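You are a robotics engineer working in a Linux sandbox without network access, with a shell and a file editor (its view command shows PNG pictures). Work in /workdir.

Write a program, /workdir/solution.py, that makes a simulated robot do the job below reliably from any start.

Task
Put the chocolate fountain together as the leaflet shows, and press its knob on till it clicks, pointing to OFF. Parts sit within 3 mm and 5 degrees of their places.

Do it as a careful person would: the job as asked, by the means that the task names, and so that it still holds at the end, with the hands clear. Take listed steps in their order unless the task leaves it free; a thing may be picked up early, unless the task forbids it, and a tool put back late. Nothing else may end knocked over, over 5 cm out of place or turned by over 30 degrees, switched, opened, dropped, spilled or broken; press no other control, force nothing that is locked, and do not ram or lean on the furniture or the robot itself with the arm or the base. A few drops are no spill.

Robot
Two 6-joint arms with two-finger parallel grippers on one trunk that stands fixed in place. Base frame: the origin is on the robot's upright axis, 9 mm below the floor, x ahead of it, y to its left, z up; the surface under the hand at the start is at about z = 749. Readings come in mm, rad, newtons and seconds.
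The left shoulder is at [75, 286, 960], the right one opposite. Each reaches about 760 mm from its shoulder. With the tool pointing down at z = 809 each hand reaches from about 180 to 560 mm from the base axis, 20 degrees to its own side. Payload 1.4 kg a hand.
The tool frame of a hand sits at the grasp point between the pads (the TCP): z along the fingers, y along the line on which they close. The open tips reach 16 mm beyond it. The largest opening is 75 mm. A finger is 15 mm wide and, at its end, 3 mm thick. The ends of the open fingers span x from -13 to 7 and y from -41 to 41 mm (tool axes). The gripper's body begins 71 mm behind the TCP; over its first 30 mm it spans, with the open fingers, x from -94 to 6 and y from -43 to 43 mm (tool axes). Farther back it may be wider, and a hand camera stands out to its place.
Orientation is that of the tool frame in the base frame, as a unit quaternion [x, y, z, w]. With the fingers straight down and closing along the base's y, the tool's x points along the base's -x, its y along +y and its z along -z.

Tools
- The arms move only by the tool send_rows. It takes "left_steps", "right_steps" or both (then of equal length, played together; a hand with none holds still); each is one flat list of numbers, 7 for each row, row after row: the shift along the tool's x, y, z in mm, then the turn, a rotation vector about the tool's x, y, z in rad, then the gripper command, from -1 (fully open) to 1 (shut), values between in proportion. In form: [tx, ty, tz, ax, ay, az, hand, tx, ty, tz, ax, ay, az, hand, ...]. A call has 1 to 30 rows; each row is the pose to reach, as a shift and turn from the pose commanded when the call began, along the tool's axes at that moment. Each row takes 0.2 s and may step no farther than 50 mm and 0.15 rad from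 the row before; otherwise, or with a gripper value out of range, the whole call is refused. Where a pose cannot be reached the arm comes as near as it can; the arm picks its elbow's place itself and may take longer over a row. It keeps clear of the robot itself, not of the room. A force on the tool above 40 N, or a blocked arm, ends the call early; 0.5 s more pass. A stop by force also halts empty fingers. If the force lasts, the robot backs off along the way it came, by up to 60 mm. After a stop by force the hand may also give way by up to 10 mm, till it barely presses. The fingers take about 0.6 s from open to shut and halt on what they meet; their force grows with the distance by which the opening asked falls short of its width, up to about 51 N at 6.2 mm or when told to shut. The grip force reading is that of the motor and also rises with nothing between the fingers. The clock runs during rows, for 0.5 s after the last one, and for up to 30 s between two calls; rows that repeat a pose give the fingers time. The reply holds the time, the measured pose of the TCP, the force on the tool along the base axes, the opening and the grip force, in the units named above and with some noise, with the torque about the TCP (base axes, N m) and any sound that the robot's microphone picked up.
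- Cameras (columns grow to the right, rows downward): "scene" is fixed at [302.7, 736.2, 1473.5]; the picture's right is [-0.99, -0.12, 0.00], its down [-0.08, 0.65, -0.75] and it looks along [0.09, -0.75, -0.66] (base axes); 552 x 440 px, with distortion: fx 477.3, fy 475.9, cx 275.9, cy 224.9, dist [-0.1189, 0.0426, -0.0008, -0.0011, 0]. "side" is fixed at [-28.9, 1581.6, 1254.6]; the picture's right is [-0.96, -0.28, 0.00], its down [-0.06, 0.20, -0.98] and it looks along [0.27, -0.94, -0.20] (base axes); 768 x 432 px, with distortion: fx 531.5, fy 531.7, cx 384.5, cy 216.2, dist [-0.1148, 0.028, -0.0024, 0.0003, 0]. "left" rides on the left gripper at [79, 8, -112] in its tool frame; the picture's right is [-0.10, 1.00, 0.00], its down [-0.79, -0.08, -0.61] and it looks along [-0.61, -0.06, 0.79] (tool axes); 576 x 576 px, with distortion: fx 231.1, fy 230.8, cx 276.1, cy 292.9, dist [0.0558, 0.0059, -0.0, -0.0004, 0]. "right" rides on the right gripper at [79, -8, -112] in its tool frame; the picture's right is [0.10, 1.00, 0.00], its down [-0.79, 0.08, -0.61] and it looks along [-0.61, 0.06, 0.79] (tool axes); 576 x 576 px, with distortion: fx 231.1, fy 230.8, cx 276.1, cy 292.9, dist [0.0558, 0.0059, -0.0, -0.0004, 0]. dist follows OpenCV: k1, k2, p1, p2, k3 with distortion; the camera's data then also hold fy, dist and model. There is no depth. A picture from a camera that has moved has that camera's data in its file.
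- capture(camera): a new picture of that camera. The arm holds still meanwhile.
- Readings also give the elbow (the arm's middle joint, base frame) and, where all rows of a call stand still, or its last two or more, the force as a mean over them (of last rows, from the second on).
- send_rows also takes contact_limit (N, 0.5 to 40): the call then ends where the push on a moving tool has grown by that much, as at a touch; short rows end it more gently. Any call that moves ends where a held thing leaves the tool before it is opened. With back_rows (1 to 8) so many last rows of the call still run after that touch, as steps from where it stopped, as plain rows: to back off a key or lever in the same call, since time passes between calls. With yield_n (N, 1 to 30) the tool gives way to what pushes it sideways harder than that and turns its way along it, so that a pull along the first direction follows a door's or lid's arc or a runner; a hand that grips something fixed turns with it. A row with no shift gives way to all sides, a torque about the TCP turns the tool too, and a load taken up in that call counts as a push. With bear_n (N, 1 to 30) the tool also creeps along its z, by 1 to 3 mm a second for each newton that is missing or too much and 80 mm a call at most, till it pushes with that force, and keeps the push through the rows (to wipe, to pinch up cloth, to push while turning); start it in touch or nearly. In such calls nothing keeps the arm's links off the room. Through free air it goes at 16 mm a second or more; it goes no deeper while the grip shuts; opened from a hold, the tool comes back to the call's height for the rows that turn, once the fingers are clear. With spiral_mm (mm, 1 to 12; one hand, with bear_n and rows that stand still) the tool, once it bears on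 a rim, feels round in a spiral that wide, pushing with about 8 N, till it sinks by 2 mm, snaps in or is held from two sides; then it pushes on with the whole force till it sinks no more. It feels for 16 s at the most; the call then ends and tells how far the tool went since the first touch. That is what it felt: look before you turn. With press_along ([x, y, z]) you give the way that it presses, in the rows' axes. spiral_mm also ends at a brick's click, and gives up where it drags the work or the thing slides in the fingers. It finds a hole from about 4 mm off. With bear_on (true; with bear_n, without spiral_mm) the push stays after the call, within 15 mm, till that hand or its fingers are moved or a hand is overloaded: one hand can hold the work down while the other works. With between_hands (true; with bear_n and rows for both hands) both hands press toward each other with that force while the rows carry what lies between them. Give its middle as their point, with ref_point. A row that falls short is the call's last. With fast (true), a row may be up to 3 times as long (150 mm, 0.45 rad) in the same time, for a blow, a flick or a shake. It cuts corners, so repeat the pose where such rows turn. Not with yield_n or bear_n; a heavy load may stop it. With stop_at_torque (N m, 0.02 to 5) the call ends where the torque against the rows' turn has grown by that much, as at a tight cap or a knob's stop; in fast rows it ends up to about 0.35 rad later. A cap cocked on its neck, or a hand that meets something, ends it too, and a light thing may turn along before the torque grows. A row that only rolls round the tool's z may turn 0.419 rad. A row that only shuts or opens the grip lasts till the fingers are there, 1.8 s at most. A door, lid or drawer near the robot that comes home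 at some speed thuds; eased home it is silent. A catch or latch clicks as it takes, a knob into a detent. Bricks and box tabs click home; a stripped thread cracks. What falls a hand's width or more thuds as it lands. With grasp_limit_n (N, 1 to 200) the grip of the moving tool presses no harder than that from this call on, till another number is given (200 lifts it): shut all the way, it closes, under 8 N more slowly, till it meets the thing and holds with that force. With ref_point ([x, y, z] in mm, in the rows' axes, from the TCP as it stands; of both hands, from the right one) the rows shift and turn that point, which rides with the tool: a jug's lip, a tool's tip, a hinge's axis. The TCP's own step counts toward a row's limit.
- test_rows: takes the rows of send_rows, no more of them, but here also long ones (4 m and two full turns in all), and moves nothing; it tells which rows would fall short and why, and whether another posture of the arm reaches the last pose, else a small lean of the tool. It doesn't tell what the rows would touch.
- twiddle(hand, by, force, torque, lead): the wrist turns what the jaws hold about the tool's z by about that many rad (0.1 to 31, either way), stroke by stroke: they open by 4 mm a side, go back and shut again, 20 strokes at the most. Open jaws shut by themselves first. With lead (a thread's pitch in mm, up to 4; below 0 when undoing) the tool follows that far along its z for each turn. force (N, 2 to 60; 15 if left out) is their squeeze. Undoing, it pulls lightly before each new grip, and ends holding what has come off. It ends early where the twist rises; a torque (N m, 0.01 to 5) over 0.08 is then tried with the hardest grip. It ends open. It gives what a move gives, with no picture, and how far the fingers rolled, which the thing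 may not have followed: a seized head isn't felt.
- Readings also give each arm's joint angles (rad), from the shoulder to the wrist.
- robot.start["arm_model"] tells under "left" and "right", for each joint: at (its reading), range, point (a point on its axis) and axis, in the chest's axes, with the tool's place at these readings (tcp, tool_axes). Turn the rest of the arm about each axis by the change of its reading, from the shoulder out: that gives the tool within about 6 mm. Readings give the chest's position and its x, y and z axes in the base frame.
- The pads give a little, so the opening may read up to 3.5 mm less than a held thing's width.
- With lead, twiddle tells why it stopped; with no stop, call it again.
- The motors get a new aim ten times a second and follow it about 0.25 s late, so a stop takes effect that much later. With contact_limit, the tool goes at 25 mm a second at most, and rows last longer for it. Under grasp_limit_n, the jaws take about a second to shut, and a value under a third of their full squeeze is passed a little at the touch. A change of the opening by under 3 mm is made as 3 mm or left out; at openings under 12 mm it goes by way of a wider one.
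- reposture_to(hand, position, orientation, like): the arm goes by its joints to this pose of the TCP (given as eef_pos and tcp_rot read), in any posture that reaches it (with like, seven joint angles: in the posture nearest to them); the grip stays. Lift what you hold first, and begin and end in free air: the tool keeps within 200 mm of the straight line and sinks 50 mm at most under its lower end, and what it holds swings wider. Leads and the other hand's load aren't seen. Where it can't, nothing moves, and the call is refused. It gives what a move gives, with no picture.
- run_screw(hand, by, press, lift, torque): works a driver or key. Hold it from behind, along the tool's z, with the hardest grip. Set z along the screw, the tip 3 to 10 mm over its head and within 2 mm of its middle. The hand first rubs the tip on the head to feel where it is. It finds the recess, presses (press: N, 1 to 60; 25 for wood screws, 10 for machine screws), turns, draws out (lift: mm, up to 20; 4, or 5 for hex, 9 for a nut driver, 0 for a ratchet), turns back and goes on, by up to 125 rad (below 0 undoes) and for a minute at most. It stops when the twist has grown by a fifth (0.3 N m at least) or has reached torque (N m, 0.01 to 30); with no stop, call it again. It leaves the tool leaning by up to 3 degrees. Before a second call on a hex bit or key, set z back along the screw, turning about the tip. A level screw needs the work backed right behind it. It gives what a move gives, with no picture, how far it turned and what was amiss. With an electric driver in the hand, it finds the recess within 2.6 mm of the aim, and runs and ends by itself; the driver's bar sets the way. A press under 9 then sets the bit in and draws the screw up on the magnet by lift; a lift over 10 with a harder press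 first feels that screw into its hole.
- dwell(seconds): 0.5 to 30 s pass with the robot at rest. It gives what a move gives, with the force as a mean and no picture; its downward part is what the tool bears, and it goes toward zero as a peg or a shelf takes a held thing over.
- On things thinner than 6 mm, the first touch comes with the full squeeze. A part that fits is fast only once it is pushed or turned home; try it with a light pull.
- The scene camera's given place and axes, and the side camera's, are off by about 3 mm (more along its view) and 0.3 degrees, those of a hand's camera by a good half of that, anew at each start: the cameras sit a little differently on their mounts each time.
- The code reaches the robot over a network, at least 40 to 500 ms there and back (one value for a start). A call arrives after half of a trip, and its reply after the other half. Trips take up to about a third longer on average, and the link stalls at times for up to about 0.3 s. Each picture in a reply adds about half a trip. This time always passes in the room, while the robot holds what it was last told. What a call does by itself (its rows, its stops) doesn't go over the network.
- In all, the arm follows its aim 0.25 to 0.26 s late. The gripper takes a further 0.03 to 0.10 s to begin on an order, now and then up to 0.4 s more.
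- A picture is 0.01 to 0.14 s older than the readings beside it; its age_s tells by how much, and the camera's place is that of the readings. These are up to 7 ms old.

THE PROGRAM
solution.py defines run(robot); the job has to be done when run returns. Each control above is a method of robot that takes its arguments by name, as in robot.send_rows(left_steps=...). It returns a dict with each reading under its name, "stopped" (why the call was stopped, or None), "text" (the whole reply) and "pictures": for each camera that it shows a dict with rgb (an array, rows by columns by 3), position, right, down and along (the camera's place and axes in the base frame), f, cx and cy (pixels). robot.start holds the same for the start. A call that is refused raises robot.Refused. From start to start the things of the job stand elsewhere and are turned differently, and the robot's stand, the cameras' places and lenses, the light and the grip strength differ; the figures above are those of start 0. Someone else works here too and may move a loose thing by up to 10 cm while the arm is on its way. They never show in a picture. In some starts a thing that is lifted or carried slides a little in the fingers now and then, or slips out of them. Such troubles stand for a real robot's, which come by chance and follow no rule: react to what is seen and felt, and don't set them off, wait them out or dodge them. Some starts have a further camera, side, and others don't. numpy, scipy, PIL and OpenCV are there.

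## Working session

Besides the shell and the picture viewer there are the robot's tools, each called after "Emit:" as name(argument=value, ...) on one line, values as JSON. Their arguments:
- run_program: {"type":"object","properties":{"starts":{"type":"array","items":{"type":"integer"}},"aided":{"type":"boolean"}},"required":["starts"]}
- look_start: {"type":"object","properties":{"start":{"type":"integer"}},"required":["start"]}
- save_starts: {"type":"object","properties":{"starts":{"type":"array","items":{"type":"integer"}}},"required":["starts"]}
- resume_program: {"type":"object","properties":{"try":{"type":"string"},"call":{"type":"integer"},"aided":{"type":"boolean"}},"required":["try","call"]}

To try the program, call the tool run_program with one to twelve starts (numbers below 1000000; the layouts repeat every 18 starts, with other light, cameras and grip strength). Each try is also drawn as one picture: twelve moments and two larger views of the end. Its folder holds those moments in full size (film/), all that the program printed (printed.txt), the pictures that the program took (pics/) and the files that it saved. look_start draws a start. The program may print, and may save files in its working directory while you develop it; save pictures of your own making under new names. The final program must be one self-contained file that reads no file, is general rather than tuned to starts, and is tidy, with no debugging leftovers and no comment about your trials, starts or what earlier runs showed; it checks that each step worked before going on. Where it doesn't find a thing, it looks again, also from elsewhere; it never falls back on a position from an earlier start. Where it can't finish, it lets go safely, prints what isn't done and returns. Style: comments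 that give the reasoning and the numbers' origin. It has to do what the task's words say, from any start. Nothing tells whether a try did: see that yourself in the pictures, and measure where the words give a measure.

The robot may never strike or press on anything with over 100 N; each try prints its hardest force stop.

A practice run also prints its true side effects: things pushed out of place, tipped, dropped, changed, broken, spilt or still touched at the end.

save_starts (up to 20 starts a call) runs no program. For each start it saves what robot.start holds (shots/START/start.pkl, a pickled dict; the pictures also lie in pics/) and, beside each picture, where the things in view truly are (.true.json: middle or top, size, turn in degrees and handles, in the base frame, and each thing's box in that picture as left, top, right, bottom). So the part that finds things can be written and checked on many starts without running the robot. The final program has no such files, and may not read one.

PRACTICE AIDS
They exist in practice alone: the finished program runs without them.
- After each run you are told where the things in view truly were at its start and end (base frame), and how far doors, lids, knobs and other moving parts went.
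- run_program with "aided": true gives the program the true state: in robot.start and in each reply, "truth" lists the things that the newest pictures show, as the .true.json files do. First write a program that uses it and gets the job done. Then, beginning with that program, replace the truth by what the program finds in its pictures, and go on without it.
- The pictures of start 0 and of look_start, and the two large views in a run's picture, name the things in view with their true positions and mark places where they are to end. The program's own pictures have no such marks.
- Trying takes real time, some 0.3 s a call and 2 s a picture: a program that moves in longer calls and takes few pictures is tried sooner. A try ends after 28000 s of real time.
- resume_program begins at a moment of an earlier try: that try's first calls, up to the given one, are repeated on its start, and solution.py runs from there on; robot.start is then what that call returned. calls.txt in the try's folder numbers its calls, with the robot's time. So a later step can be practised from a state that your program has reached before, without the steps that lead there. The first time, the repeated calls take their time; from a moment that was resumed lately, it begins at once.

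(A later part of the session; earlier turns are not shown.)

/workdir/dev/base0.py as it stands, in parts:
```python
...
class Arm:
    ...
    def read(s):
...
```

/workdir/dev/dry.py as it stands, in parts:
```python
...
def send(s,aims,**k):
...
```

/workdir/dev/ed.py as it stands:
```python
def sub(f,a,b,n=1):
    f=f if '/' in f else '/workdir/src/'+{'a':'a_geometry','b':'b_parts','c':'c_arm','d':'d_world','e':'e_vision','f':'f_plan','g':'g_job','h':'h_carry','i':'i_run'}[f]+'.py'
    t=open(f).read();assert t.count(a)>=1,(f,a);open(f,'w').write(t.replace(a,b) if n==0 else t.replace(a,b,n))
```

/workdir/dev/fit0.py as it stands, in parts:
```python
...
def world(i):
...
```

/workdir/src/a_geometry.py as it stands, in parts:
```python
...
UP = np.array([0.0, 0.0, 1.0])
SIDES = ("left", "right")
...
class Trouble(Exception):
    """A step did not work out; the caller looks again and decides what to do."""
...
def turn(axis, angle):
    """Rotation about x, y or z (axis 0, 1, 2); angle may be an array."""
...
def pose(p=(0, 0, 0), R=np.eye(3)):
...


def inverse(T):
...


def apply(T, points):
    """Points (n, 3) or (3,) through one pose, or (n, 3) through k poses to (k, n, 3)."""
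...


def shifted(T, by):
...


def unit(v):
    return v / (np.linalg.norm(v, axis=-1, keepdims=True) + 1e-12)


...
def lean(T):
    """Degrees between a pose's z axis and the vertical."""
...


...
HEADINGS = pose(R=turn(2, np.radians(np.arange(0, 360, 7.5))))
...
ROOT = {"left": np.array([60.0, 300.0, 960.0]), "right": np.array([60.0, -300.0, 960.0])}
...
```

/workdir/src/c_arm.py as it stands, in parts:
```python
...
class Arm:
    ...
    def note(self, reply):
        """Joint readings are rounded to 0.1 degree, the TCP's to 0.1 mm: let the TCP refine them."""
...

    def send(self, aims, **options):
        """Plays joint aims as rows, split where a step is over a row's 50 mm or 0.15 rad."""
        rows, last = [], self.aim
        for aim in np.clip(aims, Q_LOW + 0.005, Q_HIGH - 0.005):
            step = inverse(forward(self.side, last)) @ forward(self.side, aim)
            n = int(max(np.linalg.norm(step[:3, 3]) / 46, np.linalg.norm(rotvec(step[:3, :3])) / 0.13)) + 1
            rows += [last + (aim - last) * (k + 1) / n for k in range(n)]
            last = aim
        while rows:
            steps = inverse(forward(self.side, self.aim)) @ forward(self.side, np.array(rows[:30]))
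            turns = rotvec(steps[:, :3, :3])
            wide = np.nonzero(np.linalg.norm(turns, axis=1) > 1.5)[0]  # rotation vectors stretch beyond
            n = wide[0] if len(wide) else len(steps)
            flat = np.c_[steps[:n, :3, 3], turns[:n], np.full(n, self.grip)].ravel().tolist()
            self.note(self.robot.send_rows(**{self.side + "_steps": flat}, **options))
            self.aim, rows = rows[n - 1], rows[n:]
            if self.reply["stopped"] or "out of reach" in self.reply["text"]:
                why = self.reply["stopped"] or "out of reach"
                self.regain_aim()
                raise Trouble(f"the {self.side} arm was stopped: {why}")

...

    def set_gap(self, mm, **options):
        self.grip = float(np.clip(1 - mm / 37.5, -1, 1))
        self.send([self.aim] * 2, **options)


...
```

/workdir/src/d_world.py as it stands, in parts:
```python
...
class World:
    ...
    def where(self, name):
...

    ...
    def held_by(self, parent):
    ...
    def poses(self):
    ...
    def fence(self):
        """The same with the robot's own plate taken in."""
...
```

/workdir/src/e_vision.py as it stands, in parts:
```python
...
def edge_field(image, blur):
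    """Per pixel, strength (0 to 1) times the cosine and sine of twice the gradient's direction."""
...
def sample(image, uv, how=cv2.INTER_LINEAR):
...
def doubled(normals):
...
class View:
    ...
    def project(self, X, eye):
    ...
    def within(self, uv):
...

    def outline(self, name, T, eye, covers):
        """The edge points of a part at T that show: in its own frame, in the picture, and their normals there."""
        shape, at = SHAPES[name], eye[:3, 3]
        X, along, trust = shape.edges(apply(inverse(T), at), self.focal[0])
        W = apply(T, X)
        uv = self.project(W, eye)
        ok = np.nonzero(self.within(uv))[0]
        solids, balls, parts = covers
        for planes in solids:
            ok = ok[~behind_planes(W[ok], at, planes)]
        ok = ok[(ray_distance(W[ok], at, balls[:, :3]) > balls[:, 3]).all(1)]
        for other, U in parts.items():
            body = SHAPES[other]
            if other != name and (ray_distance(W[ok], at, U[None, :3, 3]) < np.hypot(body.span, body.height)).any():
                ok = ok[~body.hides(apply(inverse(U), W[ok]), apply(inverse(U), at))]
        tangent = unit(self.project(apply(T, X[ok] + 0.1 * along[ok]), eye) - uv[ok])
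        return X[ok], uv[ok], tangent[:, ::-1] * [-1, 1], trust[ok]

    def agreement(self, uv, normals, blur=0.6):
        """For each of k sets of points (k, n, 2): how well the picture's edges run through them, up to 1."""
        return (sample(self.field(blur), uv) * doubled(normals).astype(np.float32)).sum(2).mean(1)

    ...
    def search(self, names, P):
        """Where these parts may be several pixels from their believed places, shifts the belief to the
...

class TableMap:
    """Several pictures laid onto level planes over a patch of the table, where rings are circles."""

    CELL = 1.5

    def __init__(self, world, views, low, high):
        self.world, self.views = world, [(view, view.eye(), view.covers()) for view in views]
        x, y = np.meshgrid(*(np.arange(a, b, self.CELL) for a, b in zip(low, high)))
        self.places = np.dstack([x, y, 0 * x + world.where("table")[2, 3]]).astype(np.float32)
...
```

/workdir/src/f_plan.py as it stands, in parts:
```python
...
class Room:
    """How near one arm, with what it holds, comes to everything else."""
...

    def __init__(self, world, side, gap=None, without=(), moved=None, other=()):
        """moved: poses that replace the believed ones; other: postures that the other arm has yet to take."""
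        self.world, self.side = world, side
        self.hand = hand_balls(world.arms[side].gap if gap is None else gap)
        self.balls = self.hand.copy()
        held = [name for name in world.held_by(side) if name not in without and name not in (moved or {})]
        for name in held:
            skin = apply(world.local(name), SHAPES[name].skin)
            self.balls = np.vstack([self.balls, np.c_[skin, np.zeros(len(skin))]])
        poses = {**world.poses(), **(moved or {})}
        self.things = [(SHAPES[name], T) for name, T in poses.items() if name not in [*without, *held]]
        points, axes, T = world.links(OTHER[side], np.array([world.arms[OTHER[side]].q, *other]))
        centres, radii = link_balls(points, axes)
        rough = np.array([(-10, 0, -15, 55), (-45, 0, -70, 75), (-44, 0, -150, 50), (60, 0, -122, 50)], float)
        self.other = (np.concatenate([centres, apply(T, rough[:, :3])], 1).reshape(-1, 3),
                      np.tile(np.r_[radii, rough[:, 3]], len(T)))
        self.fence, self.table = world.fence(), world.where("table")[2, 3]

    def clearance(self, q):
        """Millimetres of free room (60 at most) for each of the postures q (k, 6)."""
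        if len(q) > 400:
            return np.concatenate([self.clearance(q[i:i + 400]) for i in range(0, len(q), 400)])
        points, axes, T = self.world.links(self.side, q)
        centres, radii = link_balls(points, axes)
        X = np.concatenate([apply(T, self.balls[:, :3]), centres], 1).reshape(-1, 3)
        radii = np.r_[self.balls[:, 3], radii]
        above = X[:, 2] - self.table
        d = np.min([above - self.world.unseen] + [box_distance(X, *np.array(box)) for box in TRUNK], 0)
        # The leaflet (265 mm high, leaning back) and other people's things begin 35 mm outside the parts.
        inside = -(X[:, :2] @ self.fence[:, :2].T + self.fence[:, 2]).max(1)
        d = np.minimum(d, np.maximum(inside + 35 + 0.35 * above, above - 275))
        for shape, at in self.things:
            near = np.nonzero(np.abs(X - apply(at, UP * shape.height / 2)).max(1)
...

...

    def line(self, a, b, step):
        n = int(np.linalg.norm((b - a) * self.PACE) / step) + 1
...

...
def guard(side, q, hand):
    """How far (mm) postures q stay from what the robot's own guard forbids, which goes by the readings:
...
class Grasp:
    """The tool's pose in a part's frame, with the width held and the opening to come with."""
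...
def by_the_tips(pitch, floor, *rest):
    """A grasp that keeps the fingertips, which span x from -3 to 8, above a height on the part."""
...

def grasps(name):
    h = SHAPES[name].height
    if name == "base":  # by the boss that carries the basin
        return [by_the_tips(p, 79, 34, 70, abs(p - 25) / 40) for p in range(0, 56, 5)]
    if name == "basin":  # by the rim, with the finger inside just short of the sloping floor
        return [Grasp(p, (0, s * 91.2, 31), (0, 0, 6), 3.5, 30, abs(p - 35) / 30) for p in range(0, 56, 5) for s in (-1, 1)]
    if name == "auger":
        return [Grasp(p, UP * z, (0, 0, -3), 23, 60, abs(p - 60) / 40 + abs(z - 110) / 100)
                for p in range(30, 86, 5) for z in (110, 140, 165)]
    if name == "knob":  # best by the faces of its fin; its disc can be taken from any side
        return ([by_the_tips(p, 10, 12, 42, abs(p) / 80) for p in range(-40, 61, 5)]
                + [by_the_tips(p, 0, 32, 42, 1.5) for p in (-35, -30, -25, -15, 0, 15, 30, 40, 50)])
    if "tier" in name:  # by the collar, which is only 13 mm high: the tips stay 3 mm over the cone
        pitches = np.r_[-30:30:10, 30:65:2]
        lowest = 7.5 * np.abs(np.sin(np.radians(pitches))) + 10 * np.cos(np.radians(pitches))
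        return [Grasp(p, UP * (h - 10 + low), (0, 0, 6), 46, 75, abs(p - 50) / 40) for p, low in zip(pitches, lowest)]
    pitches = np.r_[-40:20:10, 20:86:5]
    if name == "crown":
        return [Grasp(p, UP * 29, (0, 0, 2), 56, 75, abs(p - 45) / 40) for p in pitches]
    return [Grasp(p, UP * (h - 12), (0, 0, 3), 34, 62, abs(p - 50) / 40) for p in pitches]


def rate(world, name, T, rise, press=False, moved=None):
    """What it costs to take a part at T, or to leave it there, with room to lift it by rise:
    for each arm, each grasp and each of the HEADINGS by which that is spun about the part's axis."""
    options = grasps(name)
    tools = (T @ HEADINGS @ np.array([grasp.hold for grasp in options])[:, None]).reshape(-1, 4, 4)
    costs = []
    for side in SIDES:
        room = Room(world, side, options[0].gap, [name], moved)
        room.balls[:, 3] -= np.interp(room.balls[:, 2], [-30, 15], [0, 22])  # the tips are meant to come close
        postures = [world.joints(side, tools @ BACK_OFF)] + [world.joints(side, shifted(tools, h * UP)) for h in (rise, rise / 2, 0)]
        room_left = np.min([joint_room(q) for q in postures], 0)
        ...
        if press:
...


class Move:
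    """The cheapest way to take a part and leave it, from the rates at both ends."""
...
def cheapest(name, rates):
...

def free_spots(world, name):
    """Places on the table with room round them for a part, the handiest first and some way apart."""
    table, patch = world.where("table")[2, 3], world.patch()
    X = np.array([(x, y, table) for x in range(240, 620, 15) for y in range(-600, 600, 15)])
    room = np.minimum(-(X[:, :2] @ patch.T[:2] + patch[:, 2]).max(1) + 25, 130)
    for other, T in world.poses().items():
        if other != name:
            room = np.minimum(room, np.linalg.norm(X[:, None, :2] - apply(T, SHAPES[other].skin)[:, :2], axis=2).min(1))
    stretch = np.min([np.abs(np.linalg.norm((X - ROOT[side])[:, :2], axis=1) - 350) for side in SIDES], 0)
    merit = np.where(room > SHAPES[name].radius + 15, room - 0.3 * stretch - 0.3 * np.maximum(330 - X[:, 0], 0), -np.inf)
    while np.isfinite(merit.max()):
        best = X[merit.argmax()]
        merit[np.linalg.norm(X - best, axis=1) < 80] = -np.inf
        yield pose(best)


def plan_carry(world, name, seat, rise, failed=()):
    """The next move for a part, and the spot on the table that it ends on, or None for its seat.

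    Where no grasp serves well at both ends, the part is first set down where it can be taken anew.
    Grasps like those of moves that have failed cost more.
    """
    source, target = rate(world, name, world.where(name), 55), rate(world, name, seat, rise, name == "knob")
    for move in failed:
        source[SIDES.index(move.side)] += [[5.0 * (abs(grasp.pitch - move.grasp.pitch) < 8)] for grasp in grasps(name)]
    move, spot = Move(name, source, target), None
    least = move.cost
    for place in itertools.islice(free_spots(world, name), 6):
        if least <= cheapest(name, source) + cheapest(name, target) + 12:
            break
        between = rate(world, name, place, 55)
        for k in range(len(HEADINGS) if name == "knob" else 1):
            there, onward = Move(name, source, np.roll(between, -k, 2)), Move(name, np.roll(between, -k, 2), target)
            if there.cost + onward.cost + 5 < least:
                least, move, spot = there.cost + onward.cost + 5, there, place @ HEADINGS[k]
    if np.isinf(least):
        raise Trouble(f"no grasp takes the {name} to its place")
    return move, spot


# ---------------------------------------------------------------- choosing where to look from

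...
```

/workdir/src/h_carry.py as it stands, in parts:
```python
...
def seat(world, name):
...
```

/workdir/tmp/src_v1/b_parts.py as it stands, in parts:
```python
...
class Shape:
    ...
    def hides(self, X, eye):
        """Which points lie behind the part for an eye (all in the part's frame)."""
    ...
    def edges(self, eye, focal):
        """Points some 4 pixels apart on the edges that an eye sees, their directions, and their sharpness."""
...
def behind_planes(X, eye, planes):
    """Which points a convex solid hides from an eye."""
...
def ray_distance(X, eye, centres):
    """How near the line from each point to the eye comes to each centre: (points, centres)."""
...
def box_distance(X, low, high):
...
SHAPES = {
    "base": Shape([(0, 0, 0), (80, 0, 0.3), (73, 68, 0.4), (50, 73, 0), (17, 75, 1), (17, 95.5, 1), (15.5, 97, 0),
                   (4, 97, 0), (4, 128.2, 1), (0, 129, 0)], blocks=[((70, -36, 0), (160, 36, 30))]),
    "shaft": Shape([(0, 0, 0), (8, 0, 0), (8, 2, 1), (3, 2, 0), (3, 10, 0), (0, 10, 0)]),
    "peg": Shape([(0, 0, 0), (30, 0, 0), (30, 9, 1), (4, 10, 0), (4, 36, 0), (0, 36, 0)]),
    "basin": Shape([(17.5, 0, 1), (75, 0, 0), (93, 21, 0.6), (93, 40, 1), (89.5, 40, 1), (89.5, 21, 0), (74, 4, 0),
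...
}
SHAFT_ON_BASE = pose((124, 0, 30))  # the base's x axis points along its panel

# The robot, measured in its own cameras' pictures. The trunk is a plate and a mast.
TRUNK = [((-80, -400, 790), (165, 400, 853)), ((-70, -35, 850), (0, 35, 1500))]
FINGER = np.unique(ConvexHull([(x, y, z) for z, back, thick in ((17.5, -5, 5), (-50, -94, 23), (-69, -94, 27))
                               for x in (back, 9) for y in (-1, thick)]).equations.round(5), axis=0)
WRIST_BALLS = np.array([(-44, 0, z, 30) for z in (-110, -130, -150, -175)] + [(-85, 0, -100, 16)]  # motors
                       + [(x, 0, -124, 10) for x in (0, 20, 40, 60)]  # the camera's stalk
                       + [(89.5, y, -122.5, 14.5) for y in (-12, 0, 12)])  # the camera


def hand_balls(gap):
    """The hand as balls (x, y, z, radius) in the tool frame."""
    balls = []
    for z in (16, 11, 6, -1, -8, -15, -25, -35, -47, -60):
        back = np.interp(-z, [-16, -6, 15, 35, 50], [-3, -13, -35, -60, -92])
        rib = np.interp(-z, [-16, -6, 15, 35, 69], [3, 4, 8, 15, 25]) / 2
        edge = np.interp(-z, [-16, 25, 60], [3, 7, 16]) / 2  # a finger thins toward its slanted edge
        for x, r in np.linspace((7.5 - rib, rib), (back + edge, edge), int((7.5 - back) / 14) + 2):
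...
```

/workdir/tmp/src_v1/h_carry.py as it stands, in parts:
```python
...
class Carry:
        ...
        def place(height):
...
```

```bash
cd /workdir && rm -rf tmp/src_v2 && cp -r src tmp/src_v2
cat > tmp/ed1.py <<'E'
exec(open('/workdir/dev/ed.py').read())
sub('b','TRUNK = [((-80, -400, 790), (165, 400, 853))','TRUNK = [((-80, -440, 790), (165, 440, 853))')
sub('b','''SHAFT_ON_BASE = pose((124, 0, 30))  # the base's x axis points along its panel
''','''SHAFT_ON_BASE = pose((124, 0, 30))  # the base's x axis points along its panel

# Degrees by which a part can rest tipped over: on each side of its section's hull that bears it.
TIPPED = {"auger": [90], "long tube": [90, 180], "medium tube": [90, 180], "short tube": [90, 180],
          "crown": [74, 180], "knob": [120, 180], "large tier": [180], "medium tier": [180], "small tier": [180]}


def tipped(name, degrees):
    """A part tipped that far, on a level top with its middle over the origin."""
    T = pose(R=turn(0, np.radians(degrees))) @ pose(-UP * SHAPES[name].height / 2)
    rings = (HEADINGS[:, None, :3, ::2] @ SHAPES[name].bulk[..., None]).reshape(-1, 3)
    return shifted(T, -UP * apply(T, np.vstack([rings, SHAPES[name].skin]))[:, 2].min())


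def middle(name, T):
    return apply(T, UP * SHAPES[name].height / 2)

''')
sub('a','''def unit(v):''','''def spun(T, point, angle):
    """A pose turned about the vertical through a point."""
    return pose(point, turn(2, angle)) @ shifted(T, -point)


def unit(v):''')
t=open('/workdir/src/e_vision.py').read()
a=t.index('    def outline(self');b=t.index('    def agreement(')
t=t[:a]+'''    def shows(self, W, eye, covers, but=None):
        """Which points are in the picture, and behind neither the robot nor a part."""
        solids, balls, parts = covers
        at, shown = eye[:3, 3], self.within(self.project(W, eye))
        for planes in solids:
            shown[shown] = ~behind_planes(W[shown], at, planes)
        shown[shown] = (ray_distance(W[shown], at, balls[:, :3]) > balls[:, 3]).all(1)
        names = [name for name in parts if name != but]
        passes = ray_distance(W, at, np.reshape([middle(name, parts[name]) for name in names], (-1, 3)))
        for name, distance in zip(names, passes.T):
            near = shown & (distance < np.hypot(SHAPES[name].span, SHAPES[name].height / 2))
            if near.any():
                shown[near] = ~SHAPES[name].hides(apply(inverse(parts[name]), W[near]), apply(inverse(parts[name]), at))
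        return shown

    def outline(self, name, T, eye, covers):
        """The edge points of a part at T that show: in its own frame, in the picture, and their normals there."""
        X, along, trust = SHAPES[name].edges(apply(inverse(T), eye[:3, 3]), self.focal[0])
        shown = self.shows(apply(T, X), eye, covers, name)
        uv = self.project(apply(T, X[shown]), eye)
        tangent = unit(self.project(apply(T, (X + 0.1 * along)[shown]), eye) - uv)
        return X[shown], uv, tangent[:, ::-1] * [-1, 1], trust[shown]

'''+t[b:]
a=t.index('class TableMap')
t=t[:a]+'''# What tells the heading of the parts that are not round: points that are lighter than their partners.
MARKS = {"base": ([(x, y, 0) for x in (105, 125, 145) for y in (-58, 58)] + [(182, -20, 0), (182, 20, 0)],  # the table ...
                  [(x, y, 30.5) for x in (105, 125, 145) for y in (-28, 28)] + [(153, -20, 30.5), (153, 20, 30.5)]),  # the panel
         "knob": ([(x, 0, 24.5) for x in (5, 8, 11)], [(-x, 0, 24.5) for x in (5, 8, 11)])}


class TableMap:
    """Several pictures laid onto level planes over a patch of the table, where rings are circles."""

    CELL = 1.5

    def __init__(self, world, views, low, high):
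        self.world, self.views = world, [(view, view.eye(), view.covers()) for view in views]
        x, y = np.meshgrid(*(np.arange(a, b, self.CELL) for a, b in zip(low, high)))
        self.places = np.dstack([x, y, 0 * x + world.where("table")[2, 3]]).astype(np.float32)
        self.fields = {}

    def blend(self, height, measure):
        """The mean over the pictures of measure(picture laid on the plane); near ones count more."""
        X = self.places + np.float32([0, 0, height])
        few, total, weights = X[3::6, 3::6], 0, 0.02
        for view, eye, covers in self.views:
            shown = view.shows(few.reshape(-1, 3), eye, covers).reshape(few.shape[:2])
            weight = shown * np.minimum(view.focal[0] / np.linalg.norm(few - eye[:3, 3], axis=2), 1) ** 2
            weight = cv2.resize(cv2.erode(weight.astype(np.float32), None), X.shape[1::-1])[..., None]
            flat = sample(view.image, view.project(X, eye))
            usual = np.median(flat[3::6, 3::6][shown | ~shown.any()], axis=0)  # the table's own colour
            total, weights = total + weight * measure(flat, usual), weights + weight
        return total / weights

    def ring(self, radius, height):
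        if height not in self.fields:
            self.fields[height] = self.blend(height, lambda flat, _: edge_field(flat, 0.8))
        n = int(radius / self.CELL) + 3
        out = np.dstack(np.meshgrid(np.arange(-n, n + 1), np.arange(-n, n + 1)))
        band = np.exp(-(np.linalg.norm(out, axis=2) - radius / self.CELL) ** 2)
        kernel = doubled(unit(out)) * (band / band.sum())[..., None]
        return sum(cv2.filter2D(self.fields[height][..., i], -1, kernel[..., i]) for i in (0, 1))

    def stands_out(self, name, height):
        """How far the colour is from the table's: toward red for the knob, any way for the others."""
        def measure(flat, usual):
            if name == "knob":
                return (flat / (flat.sum(2, keepdims=True) + 0.1) - usual / (usual.sum() + 0.1)) @ np.float32([[1], [-1], [0]])
            return np.minimum(np.linalg.norm(flat - usual, axis=2, keepdims=True), 0.2)
        return self.blend(height, measure)[..., 0]

    def patch(self, field, name, T):
        """How much more of a field lies within the outline from above of a part at T than round it."""
        n = int((max(SHAPES[name].span, SHAPES[name].height / 2) + 25) / self.CELL)
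        corners = cv2.convexHull(np.round(apply(T, SHAPES[name].skin)[:, :2] / self.CELL + n).astype(np.int32))
        inner = cv2.fillConvexPoly(np.zeros((2 * n + 1, 2 * n + 1), np.float32), corners, 1)
        outer = cv2.dilate(inner, cv2.getStructuringElement(cv2.MORPH_ELLIPSE, (21, 21))) - inner
        return cv2.filter2D(field, -1, inner / inner.sum() - 1.5 * outer / outer.sum())

    def peaks(self, votes, count):
        cells = np.argwhere(votes == cv2.dilate(votes, np.ones((9, 9))))
        return [tuple(cell) for cell in cells[np.argsort(-votes[tuple(cells.T)])[:count]]]

    def guesses(self, name, fallen):
        """Lists of poses that are worth trying, one list for each likely place, and how far off they may be."""
        shape = SHAPES[name]
        spins = HEADINGS[::{"base": 1, "knob": 2}.get(name, len(HEADINGS))]
        if name not in ("knob", "auger"):  # by the rings that nothing overhangs
            votes = sum(np.sqrt(r) * self.ring(r, z) for r, z, sharp in shape.outline if sharp and shape.hides(
                r * HEADINGS[:, :3, 0] + z * UP, np.array([2e3, 0, 1e4])).mean() < 0.3)
            for cell in self.peaks(votes, 3 if name == "base" else 8):
                yield pose(self.places[cell]) @ spins, 3 + 5 * (name == "base")
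        tilts = [0] * (name in ("knob", "auger")) + TIPPED.get(name, []) * fallen
        field = self.stands_out(name, 0.8 * min(shape.radius, 25)) if tilts else None
        for tilt in tilts:
            rests = (HEADINGS if tilt % 180 else spins) @ tipped(name, tilt)
            votes = np.array([self.patch(field, name, T) for T in rests])
            for cell in self.peaks(votes.max(0), 3 if name == "knob" else 6):
                yield pose(self.places[cell]) @ rests[np.argsort(-votes[:, cell[0], cell[1]])[:int(1200 / shape.height)]], 9

    def contrast(self, name, T):
        """How much lighter (in green) a part's light marks are than its dark ones; hidden ones add nothing."""
        total, weights = 0.0, 1e-9
        for view, eye, (solids, balls, parts) in self.views:
            W = apply(T, np.vstack(MARKS[name]))
            shown = view.shows(W, eye, (solids, balls, {**parts, name: T})).reshape(2, -1)
            if shown.any(1).all():
                light, dark = sample(view.image, view.project(W, eye)[None])[0, :, 1].reshape(2, -1)
                weight = (view.focal[0] / np.linalg.norm(T[:3, 3] - eye[:3, 3])) ** 2
                total += weight * np.mean((np.median(light[shown[0]]) - dark) * shown[1])
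                weights += weight
        return total / weights

    def match(self, name, T, reach):
        """How well the whole outline fits near pose T (about 0.6 for a true one), and where best."""
        steps = np.linspace(-reach, reach, 9 if reach > 7 else 7)
        shifts = np.array(list(itertools.product(steps, steps, [0])), np.float32)
        total, weights = np.zeros(len(shifts)), 3.0
        for view, eye, covers in self.views:
            X, _, normals, _ = view.outline(name, T, eye, covers)
            if len(X):
                weight = len(X) * min(view.focal[0] / np.linalg.norm(T[:3, 3] - eye[:3, 3]), 1)
                total += weight * view.agreement(view.project(np.float32(apply(T, X)) + shifts[:, None], eye), normals)
                weights += weight
        T = shifted(T, shifts[total.argmax()])
        return total.max() / weights + (0.5 * self.contrast(name, T) if name in MARKS else 0), T

    def refine(self, name, poses, reach):
        best = [self.match(name, T, reach) for T in poses]
        for kept, step, reach in ((3, 0.04, 3), (1, 0.014, 1.5)) if len(poses) > 1 else ():
            best = [self.match(name, spun(T, middle(name, T), k * step), reach)
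                    for _, T in sorted(best, key=first)[-kept:] for k in range(-2, 3)]
        return max(best, key=first)

    def find(self, names, fallen=False):
        """(score, name, pose) for each part, best first; no two are put in the same place."""
        found = [(*self.refine(name, *guess), name) for name in names for guess in self.guesses(name, fallen)]
        taken = {name: self.world.where(name) for name in self.world.held_by("table")}
        for score, T, name in sorted(found, key=first, reverse=True):
            if name not in taken and not any(overlap(name, T, other, U) for other, U in taken.items()):
                taken[name] = T
                yield score, name, T


def overlap(name, T, other, U):
    axes = [apply(at, np.outer(np.linspace(0.2, 0.8, 7), UP * SHAPES[part].height))[:, :2] for part, at in ((name, T), (other, U))]
    return np.linalg.norm(axes[0][:, None] - axes[1], axis=2).min() < 0.7 * (SHAPES[name].radius + SHAPES[other].radius)


'''
open('/workdir/src/e_vision.py','w').write(t)
E
python3 tmp/ed1.py; cat dev/resurvey.py; cat dev/dry.py; grep -n "middle" src/g_job.py
```

```text
exec(open('/workdir/dev/lib.py').read())
cv2.setNumThreads(1)
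def one(d):
    R=Run(d);job=Job(FakeRobot(R.start));k=[0];out=[];t=time.time()
    def look_down(point,sides=None,distance=380):
        n,cam,pre,po=R.snap[k[0]]
        if n>sorted(R.state)[1]: return []
        k[0]+=1
        for s in SIDES: job.arms[s].__dict__.update(copy.deepcopy(pre[1][s]))
        job.robot.capture=lambda camera:R.caps[n][2]
        V.append(job.look(cam,0.2));return V[-1:]
    V=[];job.look_down=look_down;job.park=lambda *s:0
    try: job.survey()
    except Trouble as e: out.append(str(e))
    W=true_poses(R.start['truth']) if 'truth' in R.start else {};w=job.world
    for e in R.caps.values():
        if e[3]<=sorted(R.state)[1] and 'truth' in e[2]: W.update(true_poses(e[2]['truth']))
    N=[n for n in W if n in w.parent and n!='shaft']
    if N:
        A=np.array([w.where(n)[:3,3] for n in N]);B=np.array([W[n][:3,3] for n in N]);a=(A-A.mean(0))[:,:2]@[1,1j];b=(B-B.mean(0))[:,:2]@[1,1j];c=np.vdot(b,a)/np.vdot(b,b)
        out.append(f'off {A.mean(0)-B.mean(0)} scale {1000*(abs(c)-1):.1f} turn {1000*np.angle(c):.1f} resid {np.abs(a-c*b).max():.1f} yaw '+' '.join(f"{np.degrees(wrap(heading(w.where(n)[:,0])-heading(W[n][:,0])-np.angle(c))):.1f}" for n in('base','knob') if n in N))
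    out.append('shares '+' '.join(f'{100*np.average([a for a,n in v.seen.values()],weights=[n for a,n in v.seen.values()]):.0f}' for v in V if v.seen)+f' {time.time()-t:.0f}s')
    return d+' '+' '.join(out)
if __name__=='__main__':
    from multiprocessing import Pool
    D=[os.path.basename(d) for a in sys.argv[1:] for d in sorted(glob.glob(f'/workdir/runs/{a}'))]
    with Pool(2,maxtasksperchild=1) as p:
        for r in p.imap(one,D): print(r)
exec(open('/workdir/dev/lib.py').read())
# kinematic dry run with a perfect arm and no pictures: python3 dev/dry.py [starts]
import io,contextlib,collections
def send(s,aims,**k):
    aims=np.array(aims);s.robot.t+=len(aims)*.2+.8;s.aim=aims[-1];q=s.aim.copy()
    for _ in range(3): q=q+s.aim-s.resting(q)
    s.q=np.clip(q,Q_LOW,Q_HIGH);s.gap=max((1-s.grip)*37.5,s.robot.width)
    if np.abs(s.push).max()>.03: s.clicks+=1
Arm.send=send
def one(i):
    st=pickle.load(open(f'/workdir/shots/{i}/start.pkl','rb'));R=FakeRobot(st);R.t=0;R.width=0;job=Job(R);w=job.world;W=shot_truth(i);out=[];t=time.time()
    w.x[w.slot['table']][2]=W['base'][2,3]-740
    for s in SIDES: w.x[w.slot[s+' root']][4]=-.016
    class V:
        def share(s,*a): return .8
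    def look(cam,*a,**k):
        v=V();v.seen=collections.defaultdict(lambda:(.8,100),{n:(.8,100) for n in w.parts()});v.absorb=lambda *a,**k:v.seen;v.camera=cam;return v
    def discover(views,names,*a,**k):
        for n in names: job.stand(n,W[n],1)
    job.look=look;job.discover=discover
    ci=Carry.__init__
    def init(s,job,name,m): ci(s,job,name,m);R.width=m.grasp.width;out.append(f'{sn(name)}:{m.side[0]}{m.grasp.pitch}'+(f'w{m.grasp.width}y{np.degrees(heading(m.put[:,0])):.0f}' if name=='knob' else '')+f'/{m.cost:.0f}')
    Carry.__init__=init
    def tr(s,*a):
        f=sys._getframe(1);x=''
        if f.f_code.co_name=='route':
            L=f.f_locals;x=f" {sys._getframe(3).f_code.co_name} {L['spare']}";fr=freeze(job);pickle.dump(((fr[0],fr[1],{}),L['self'].side,L['ends']),open(f'/workdir/tmp/dry{i}.pkl','wb'))
        out.append('!'+a[0].replace('the ','').replace(' hand has no free','').replace('there is ','')+x+'!')
    Trouble.__init__=tr
    with contextlib.redirect_stdout(io.StringIO()):
        try:
            J=globals()['Job'];globals()['Job']=lambda r:job;run(R)
        except Trouble as e: out.append('FAILED at '+'/'.join(f'{f.name}:{f.lineno}' for f in traceback.extract_tb(e.__traceback__)[1:]))
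        except Exception: out.append(traceback.format_exc())
    keep=[o for k,o in enumerate(out) if any(p[0] in '!FT' for p in out[k:k+2]) or o[:4] in('knob','base') or o[-3:-2]=='/' and int(o[-2:])>12 or sum(p[:4]==o[:4] for p in out)>1]
    return f"{i} {' '.join(keep)} {R.t:.0f}s cpu {time.time()-t:.0f}"
if __name__=='__main__':
    from multiprocessing import Pool
    with Pool(2,maxtasksperchild=1) as p:
        for r in p.imap(one,[int(a) for a in sys.argv[1:]] or LAYOUTS): print(r,flush=True)
104:        middle = centre = apply(world.where("table"), (410, 0, 0))  # of all that the arms can reach
105:        self.discover([view], ["basin", "base"], middle, np.array([390, 600]), 15, 0.45)
108:            middle = np.mean([world.where(name)[:3, 3] for name in world.held_by("table")], 0)
110:        views = [view for side in SIDES for view in self.look_down(middle, [side])]
```

```bash
cd /workdir && cat > tmp/ed2.py <<'E'
exec(open('/workdir/dev/ed.py').read())
# ---- planner
sub('f','''    def __init__(self, world, side, gap=None, without=(), moved=None, other=()):
        """moved: poses that replace the believed ones; other: postures that the other arm has yet to take."""
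        self.world, self.side = world, side
''','''    def __init__(self, world, side, gap=None, without=(), moved=None, other=(), floors=()):
        """moved: poses that replace the believed ones; other: postures that the other arm has yet to take;
        floors: what the fingertips are meant to come close to, so that their room there counts manyfold."""
        self.world, self.side, self.floors = world, side, floors
''')
sub('f','''        self.things = [(SHAPES[name], T) for name, T in poses.items() if name not in [*without, *held]]
''','''        self.things = {name: T for name, T in poses.items() if name not in [*without, *held]}
''')
t=open('/workdir/src/f_plan.py').read()
a=t.index("        radii = np.r_[self.balls[:, 3], radii]\n        above");b=t.index("    def line(self")
t=t[:a]+'''        fold = np.tile(np.r_[np.interp(self.balls[:, 2], [-30, 0, 15], [1, 3, 10]), np.ones(len(radii))], len(q))
        radii = np.tile(np.r_[self.balls[:, 3], radii], len(q))
        above = X[:, 2] - self.table
        # The leaflet (265 mm high, leaning back) and other people's things begin 35 mm outside the parts.
        inside = -(X[:, :2] @ self.fence[:, :2].T + self.fence[:, 2]).max(1)
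        centres, others = self.other
        apart = (X * X).sum(1)[:, None] - 2 * X @ centres.T + (centres * centres).sum(1)
        d = np.min([np.maximum(inside + 35 + 0.35 * above, above - 275), (np.sqrt(np.maximum(apart, 0)) - others).min(1)]
                   + [box_distance(X, *np.array(box)) for box in TRUNK], 0) - radii

        def count(name, which, distance):
            room = distance - radii[which]
            d[which] = np.minimum(d[which], (room + 2) * fold[which] - 2 if name in self.floors else room)

        count("table", slice(None), above - self.world.unseen)
        for name, at in self.things.items():
            shape = SHAPES[name]
            near = np.nonzero(np.abs(X - middle(name, at)).max(1) < np.hypot(shape.span, shape.height / 2) + 90)[0]
            local = apply(inverse(at), X[near])
            beyond = box_distance(local, np.array([-shape.span] * 2 + [0]), np.array([shape.span] * 2 + [shape.height]))
            count(name, near, np.maximum(shape.distance(local), beyond))
        return np.minimum(d.reshape(len(q), -1).min(1), np.minimum(3 * guard(self.side, q, self.hand), 60))

    def in_sight(self, eye, point, ignore):
        X = point + np.linspace(0.05, 1, 30)[:, None] * (eye - point)
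        centres, radii = self.other
        hiding = [SHAPES[name].distance(apply(inverse(at), X)) for name, at in self.things.items() if name not in ignore]
        hiding += [box_distance(X, *np.array(box)) for box in TRUNK]
        return np.min(hiding) > 8 and (np.linalg.norm(X[10:, None] - centres, axis=2) > radii).all()

'''+t[b:]
a=t.index("def grasps(name):");b=t.index("def rate(")
t=t[:a]+'''def grasps(name):
    """The pitch is reckoned from the part's own axis; the steepest are for parts that lie or stand on their heads."""
    h, steep = SHAPES[name].height, np.r_[-165:-44:15, 90:181:15]
    if name == "base":  # by the boss that carries the basin
        return [by_the_tips(p, 79, 34, 70, abs(p - 25) / 40) for p in range(0, 56, 5)]
    if name == "basin":  # by the rim, with the finger inside just short of the sloping floor
        return [Grasp(p, (0, s * 91.2, 31), (0, 0, 6), 3.5, 30, abs(p - 35) / 30) for p in range(-20, 56, 5) for s in (-1, 1)]
    if name == "auger":
        return ([Grasp(p, UP * z, (0, 0, -3), 23, 60, abs(p - 60) / 40 + abs(z - 110) / 100)
                 for p in range(30, 86, 5) for z in (110, 140, 165)]
                + [Grasp(p, UP * 110, (0, 0, 7), 23, 60, 5) for p in np.r_[-135:-44:15, 45:136:10]]
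                + [Grasp(p, UP * 170, (0, 0, 7), 23, 60, 6) for p in range(80, 101, 5)])
    if name == "knob":  # best by the faces of its fin; its disc can be taken from any side
        return ([by_the_tips(p, 10, 12, 42, abs(p) / 80) for p in range(-40, 61, 5)]
                + [by_the_tips(p, 0, 32, 42, 1.5) for p in (-35, -30, -25, -15, 0, 15, 30, 40, 50)])
    if "tier" in name:  # by the collar, which is only 13 mm high: the tips stay 3 mm over the cone
        pitches = np.r_[-30:30:10, 30:65:2]
        lowest = 7.5 * np.abs(np.sin(np.radians(pitches))) + 10 * np.cos(np.radians(pitches))
        width, gap = 46, 75
        usual = [Grasp(p, UP * (h - 10 + low), (0, 0, 6), width, gap, abs(p - 50) / 40) for p, low in zip(pitches, lowest)]
    else:  # the crown by its rim, a tube by its neck
        width, gap, depth = (56, 75, 7) if name == "crown" else (34, 62, 12)
        usual = [Grasp(p, UP * (h - depth), (0, 0, 3), width, gap, abs(p - 50) / 40) for p in np.r_[-40:20:10, 20:86:5, steep]]
    # At arm's length only the fingertips get there, with the camera just clear of the table.
    return usual + [Grasp(p, UP * (h - 5), (3, 0, 11), width, gap, 5) for p in range(52, 82, 2)]


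'''+t[b:]
a=t.index("def free_spots(");b=t.index("# ---------------------------------------------------------------- choosing where to look")
t=t[:a]+'''def free_spots(world, name):
    """Places on the table with room round them for a part, the handiest first and some way apart."""
    table, patch = world.where("table")[2, 3], world.patch()
    X = np.array([(x, y, table) for x in range(240, 620, 15) for y in range(-600, 600, 15)])
    room = np.minimum(-(X[:, :2] @ patch.T[:2] + patch[:, 2]).max(1) + 25, 130)
    for other, T in world.poses().items():
        if other != name:
            room = np.minimum(room, np.linalg.norm(X[:, None, :2] - apply(T, SHAPES[other].skin)[:, :2], axis=2).min(1))
    stretch = np.min([np.abs(np.linalg.norm((X - ROOT[side])[:, :2], axis=1) - 350) for side in SIDES], 0)
    merit = np.where(room > max(SHAPES[name].radius, SHAPES[name].height / 2 - 15) + 15,
                     room - 0.3 * stretch - 0.3 * np.maximum(330 - X[:, 0], 0), -np.inf)
    while np.isfinite(merit.max()):
        best = X[merit.argmax()]
        merit[np.linalg.norm(X - best, axis=1) < 80] = -np.inf
        yield pose(best)


def halts(world, name, later):
    """Poses in which a part can be left on the table, with the rates for leaving it and for taking it again."""
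    for place in itertools.islice(free_spots(world, name), 6):
        if name != "auger":  # too slender to be stood up without its peg
            leave = rate(world, name, place, 55)
            take = rate(world, name, place, 55, moved=later) if later else leave
            for k in range(len(HEADINGS) if name == "knob" else 1):
                yield place @ HEADINGS[k], np.roll(leave, -k, 2), np.roll(take, -k, 2)
        if lean(world.where(name)) > 30:
            for T in place @ HEADINGS[::6] @ tipped(name, TIPPED[name][0]):
                leave = rate(world, name, T, 55)
                yield T, leave, leave


def plan_carry(world, name, target, failed=(), later=None):
    """The next move for a part, and the pose on the table that it ends in, or None for its seat.

    target: the rates at its seat. Where no grasp serves well at both ends, the part is first set down
    where it can be taken anew. With later (the poses of other parts by then) it has to be set down.
    Grasps like those of moves that have failed cost more.
    """
    source = rate(world, name, world.where(name), 55)
    for move in failed:
        source[SIDES.index(move.side)] += [[3.0 * (abs(grasp.pitch - move.grasp.pitch) < 8)] for grasp in grasps(name)]
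    move, spot = Move(name, source, target), None
    least, enough = np.inf if later else move.cost, cheapest(name, source) + cheapest(name, target) + 12
    for T, leave, take in halts(world, name, later) if least > enough else ():
        if least <= enough and not np.allclose(middle(name, T), middle(name, spot)):
            break
        there, onward = Move(name, source, leave), Move(name, take, target)
        if there.cost + onward.cost + 5 < least:
            least, move, spot = there.cost + onward.cost + 5, there, T
    if np.isinf(least):
        raise Trouble(f"no grasp takes the {name} to its place")
    return move, spot


'''+t[b:]
open('/workdir/src/f_plan.py','w').write(t)
sub('f','''        room = Room(world, side, options[0].gap, [name], moved)
        room.balls[:, 3] -= np.interp(room.balls[:, 2], [-30, 15], [0, 22])  # the tips are meant to come close
''','''        room = Room(world, side, options[0].gap, [name], moved, floors=["table"] + ["base", "shaft"] * press)
''')
sub('c','''            self.note(self.robot.send_rows(**{self.side + "_steps": flat}, **options))
''','''            try:
                self.note(self.robot.send_rows(**{self.side + "_steps": flat}))
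            except self.robot.Refused as refusal:
                raise Trouble(f"the {self.side} arm refused to move: {refusal}") from None
''')
sub('c','def send(self, aims, **options):','def send(self, aims):')
sub('c','def set_gap(self, mm, **options):','def set_gap(self, mm):')
sub('c','self.send([self.aim] * 2, **options)','self.send([self.aim] * 2)')
E
python3 tmp/ed2.py
cat > tmp/hs.py <<'E'
import re,glob,numpy as np
from collections import defaultdict
S=defaultdict(list);A=defaultdict(list)
def sn(n): return ''.join(p[:2] for p in n.split()) if ' ' in n else n[:5]
for d in sorted(glob.glob('/workdir/runs/021_*')):
    cur=None;held=0;after=[]
    for l in open(d+'/printed.txt'):
        m=re.search(r' (TAKE|FIT|ASSEMBLE) (.*?) (left|right|cpu)',l)
        if m:
            if m[1]=='ASSEMBLE' and cur: A[cur].append(max(after or [-1]))
            cur,side=m[2],m[3]
        if ' gap ' in l: held='gap 0' in l;after=[]
        m=re.search(r'look#\d+ (\w+)',l)
        if m and cur:
            x=re.search(sn(cur)+r':(\d+)/(\d+)',l)
            if held and m[1]==side: S[cur].append(int(x[1]) if x else -1)
            if not held and x: after.append(int(x[1]))
for k in S: print(k,'held',sorted(S[k])[:8],int(np.median(S[k])),'after',sorted(A[k]))
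E
python3 tmp/hs.py
```

```text
basin held [59, 67, 69, 70, 70, 70, 71, 71] 78 after [78, 80, 81, 84, 85, 87, 89, 89, 89, 90, 93]
auger held [68, 68, 71, 71, 71, 71, 71, 72] 76 after [72, 74, 75, 76, 79, 80, 80, 80, 81, 82, 83]
long tube held [50, 53, 53, 53, 54, 57, 60, 61] 71 after [56, 58, 60, 60, 60, 62, 63, 66, 67, 68, 70]
large tier held [46, 48, 51, 54, 55, 55, 55, 56] 62 after [54, 57, 64, 64, 65, 70, 78, 78, 81, 82]
medium tube held [48, 51, 51, 51, 53, 57, 60, 60] 68 after [55, 66, 69, 73, 78, 80, 80, 80, 82]
medium tier held [50, 55, 57, 57, 61, 62, 64, 64] 73 after [72, 74, 84, 85, 86, 87, 88]
short tube held [47, 49, 49, 50, 52, 52, 54, 54] 60 after [68, 76, 80, 82, 88, 89, 92]
small tier held [51, 61, 61, 61, 62, 65, 65, 67] 77 after [80, 83, 86, 91, 91, 96]
crown held [65, 66, 69, 71, 73, 76, 77, 78] 79 after [76, 83, 86, 92]
knob held [61, 61, 64, 65, 65, 66, 66, 67] 73 after []
```

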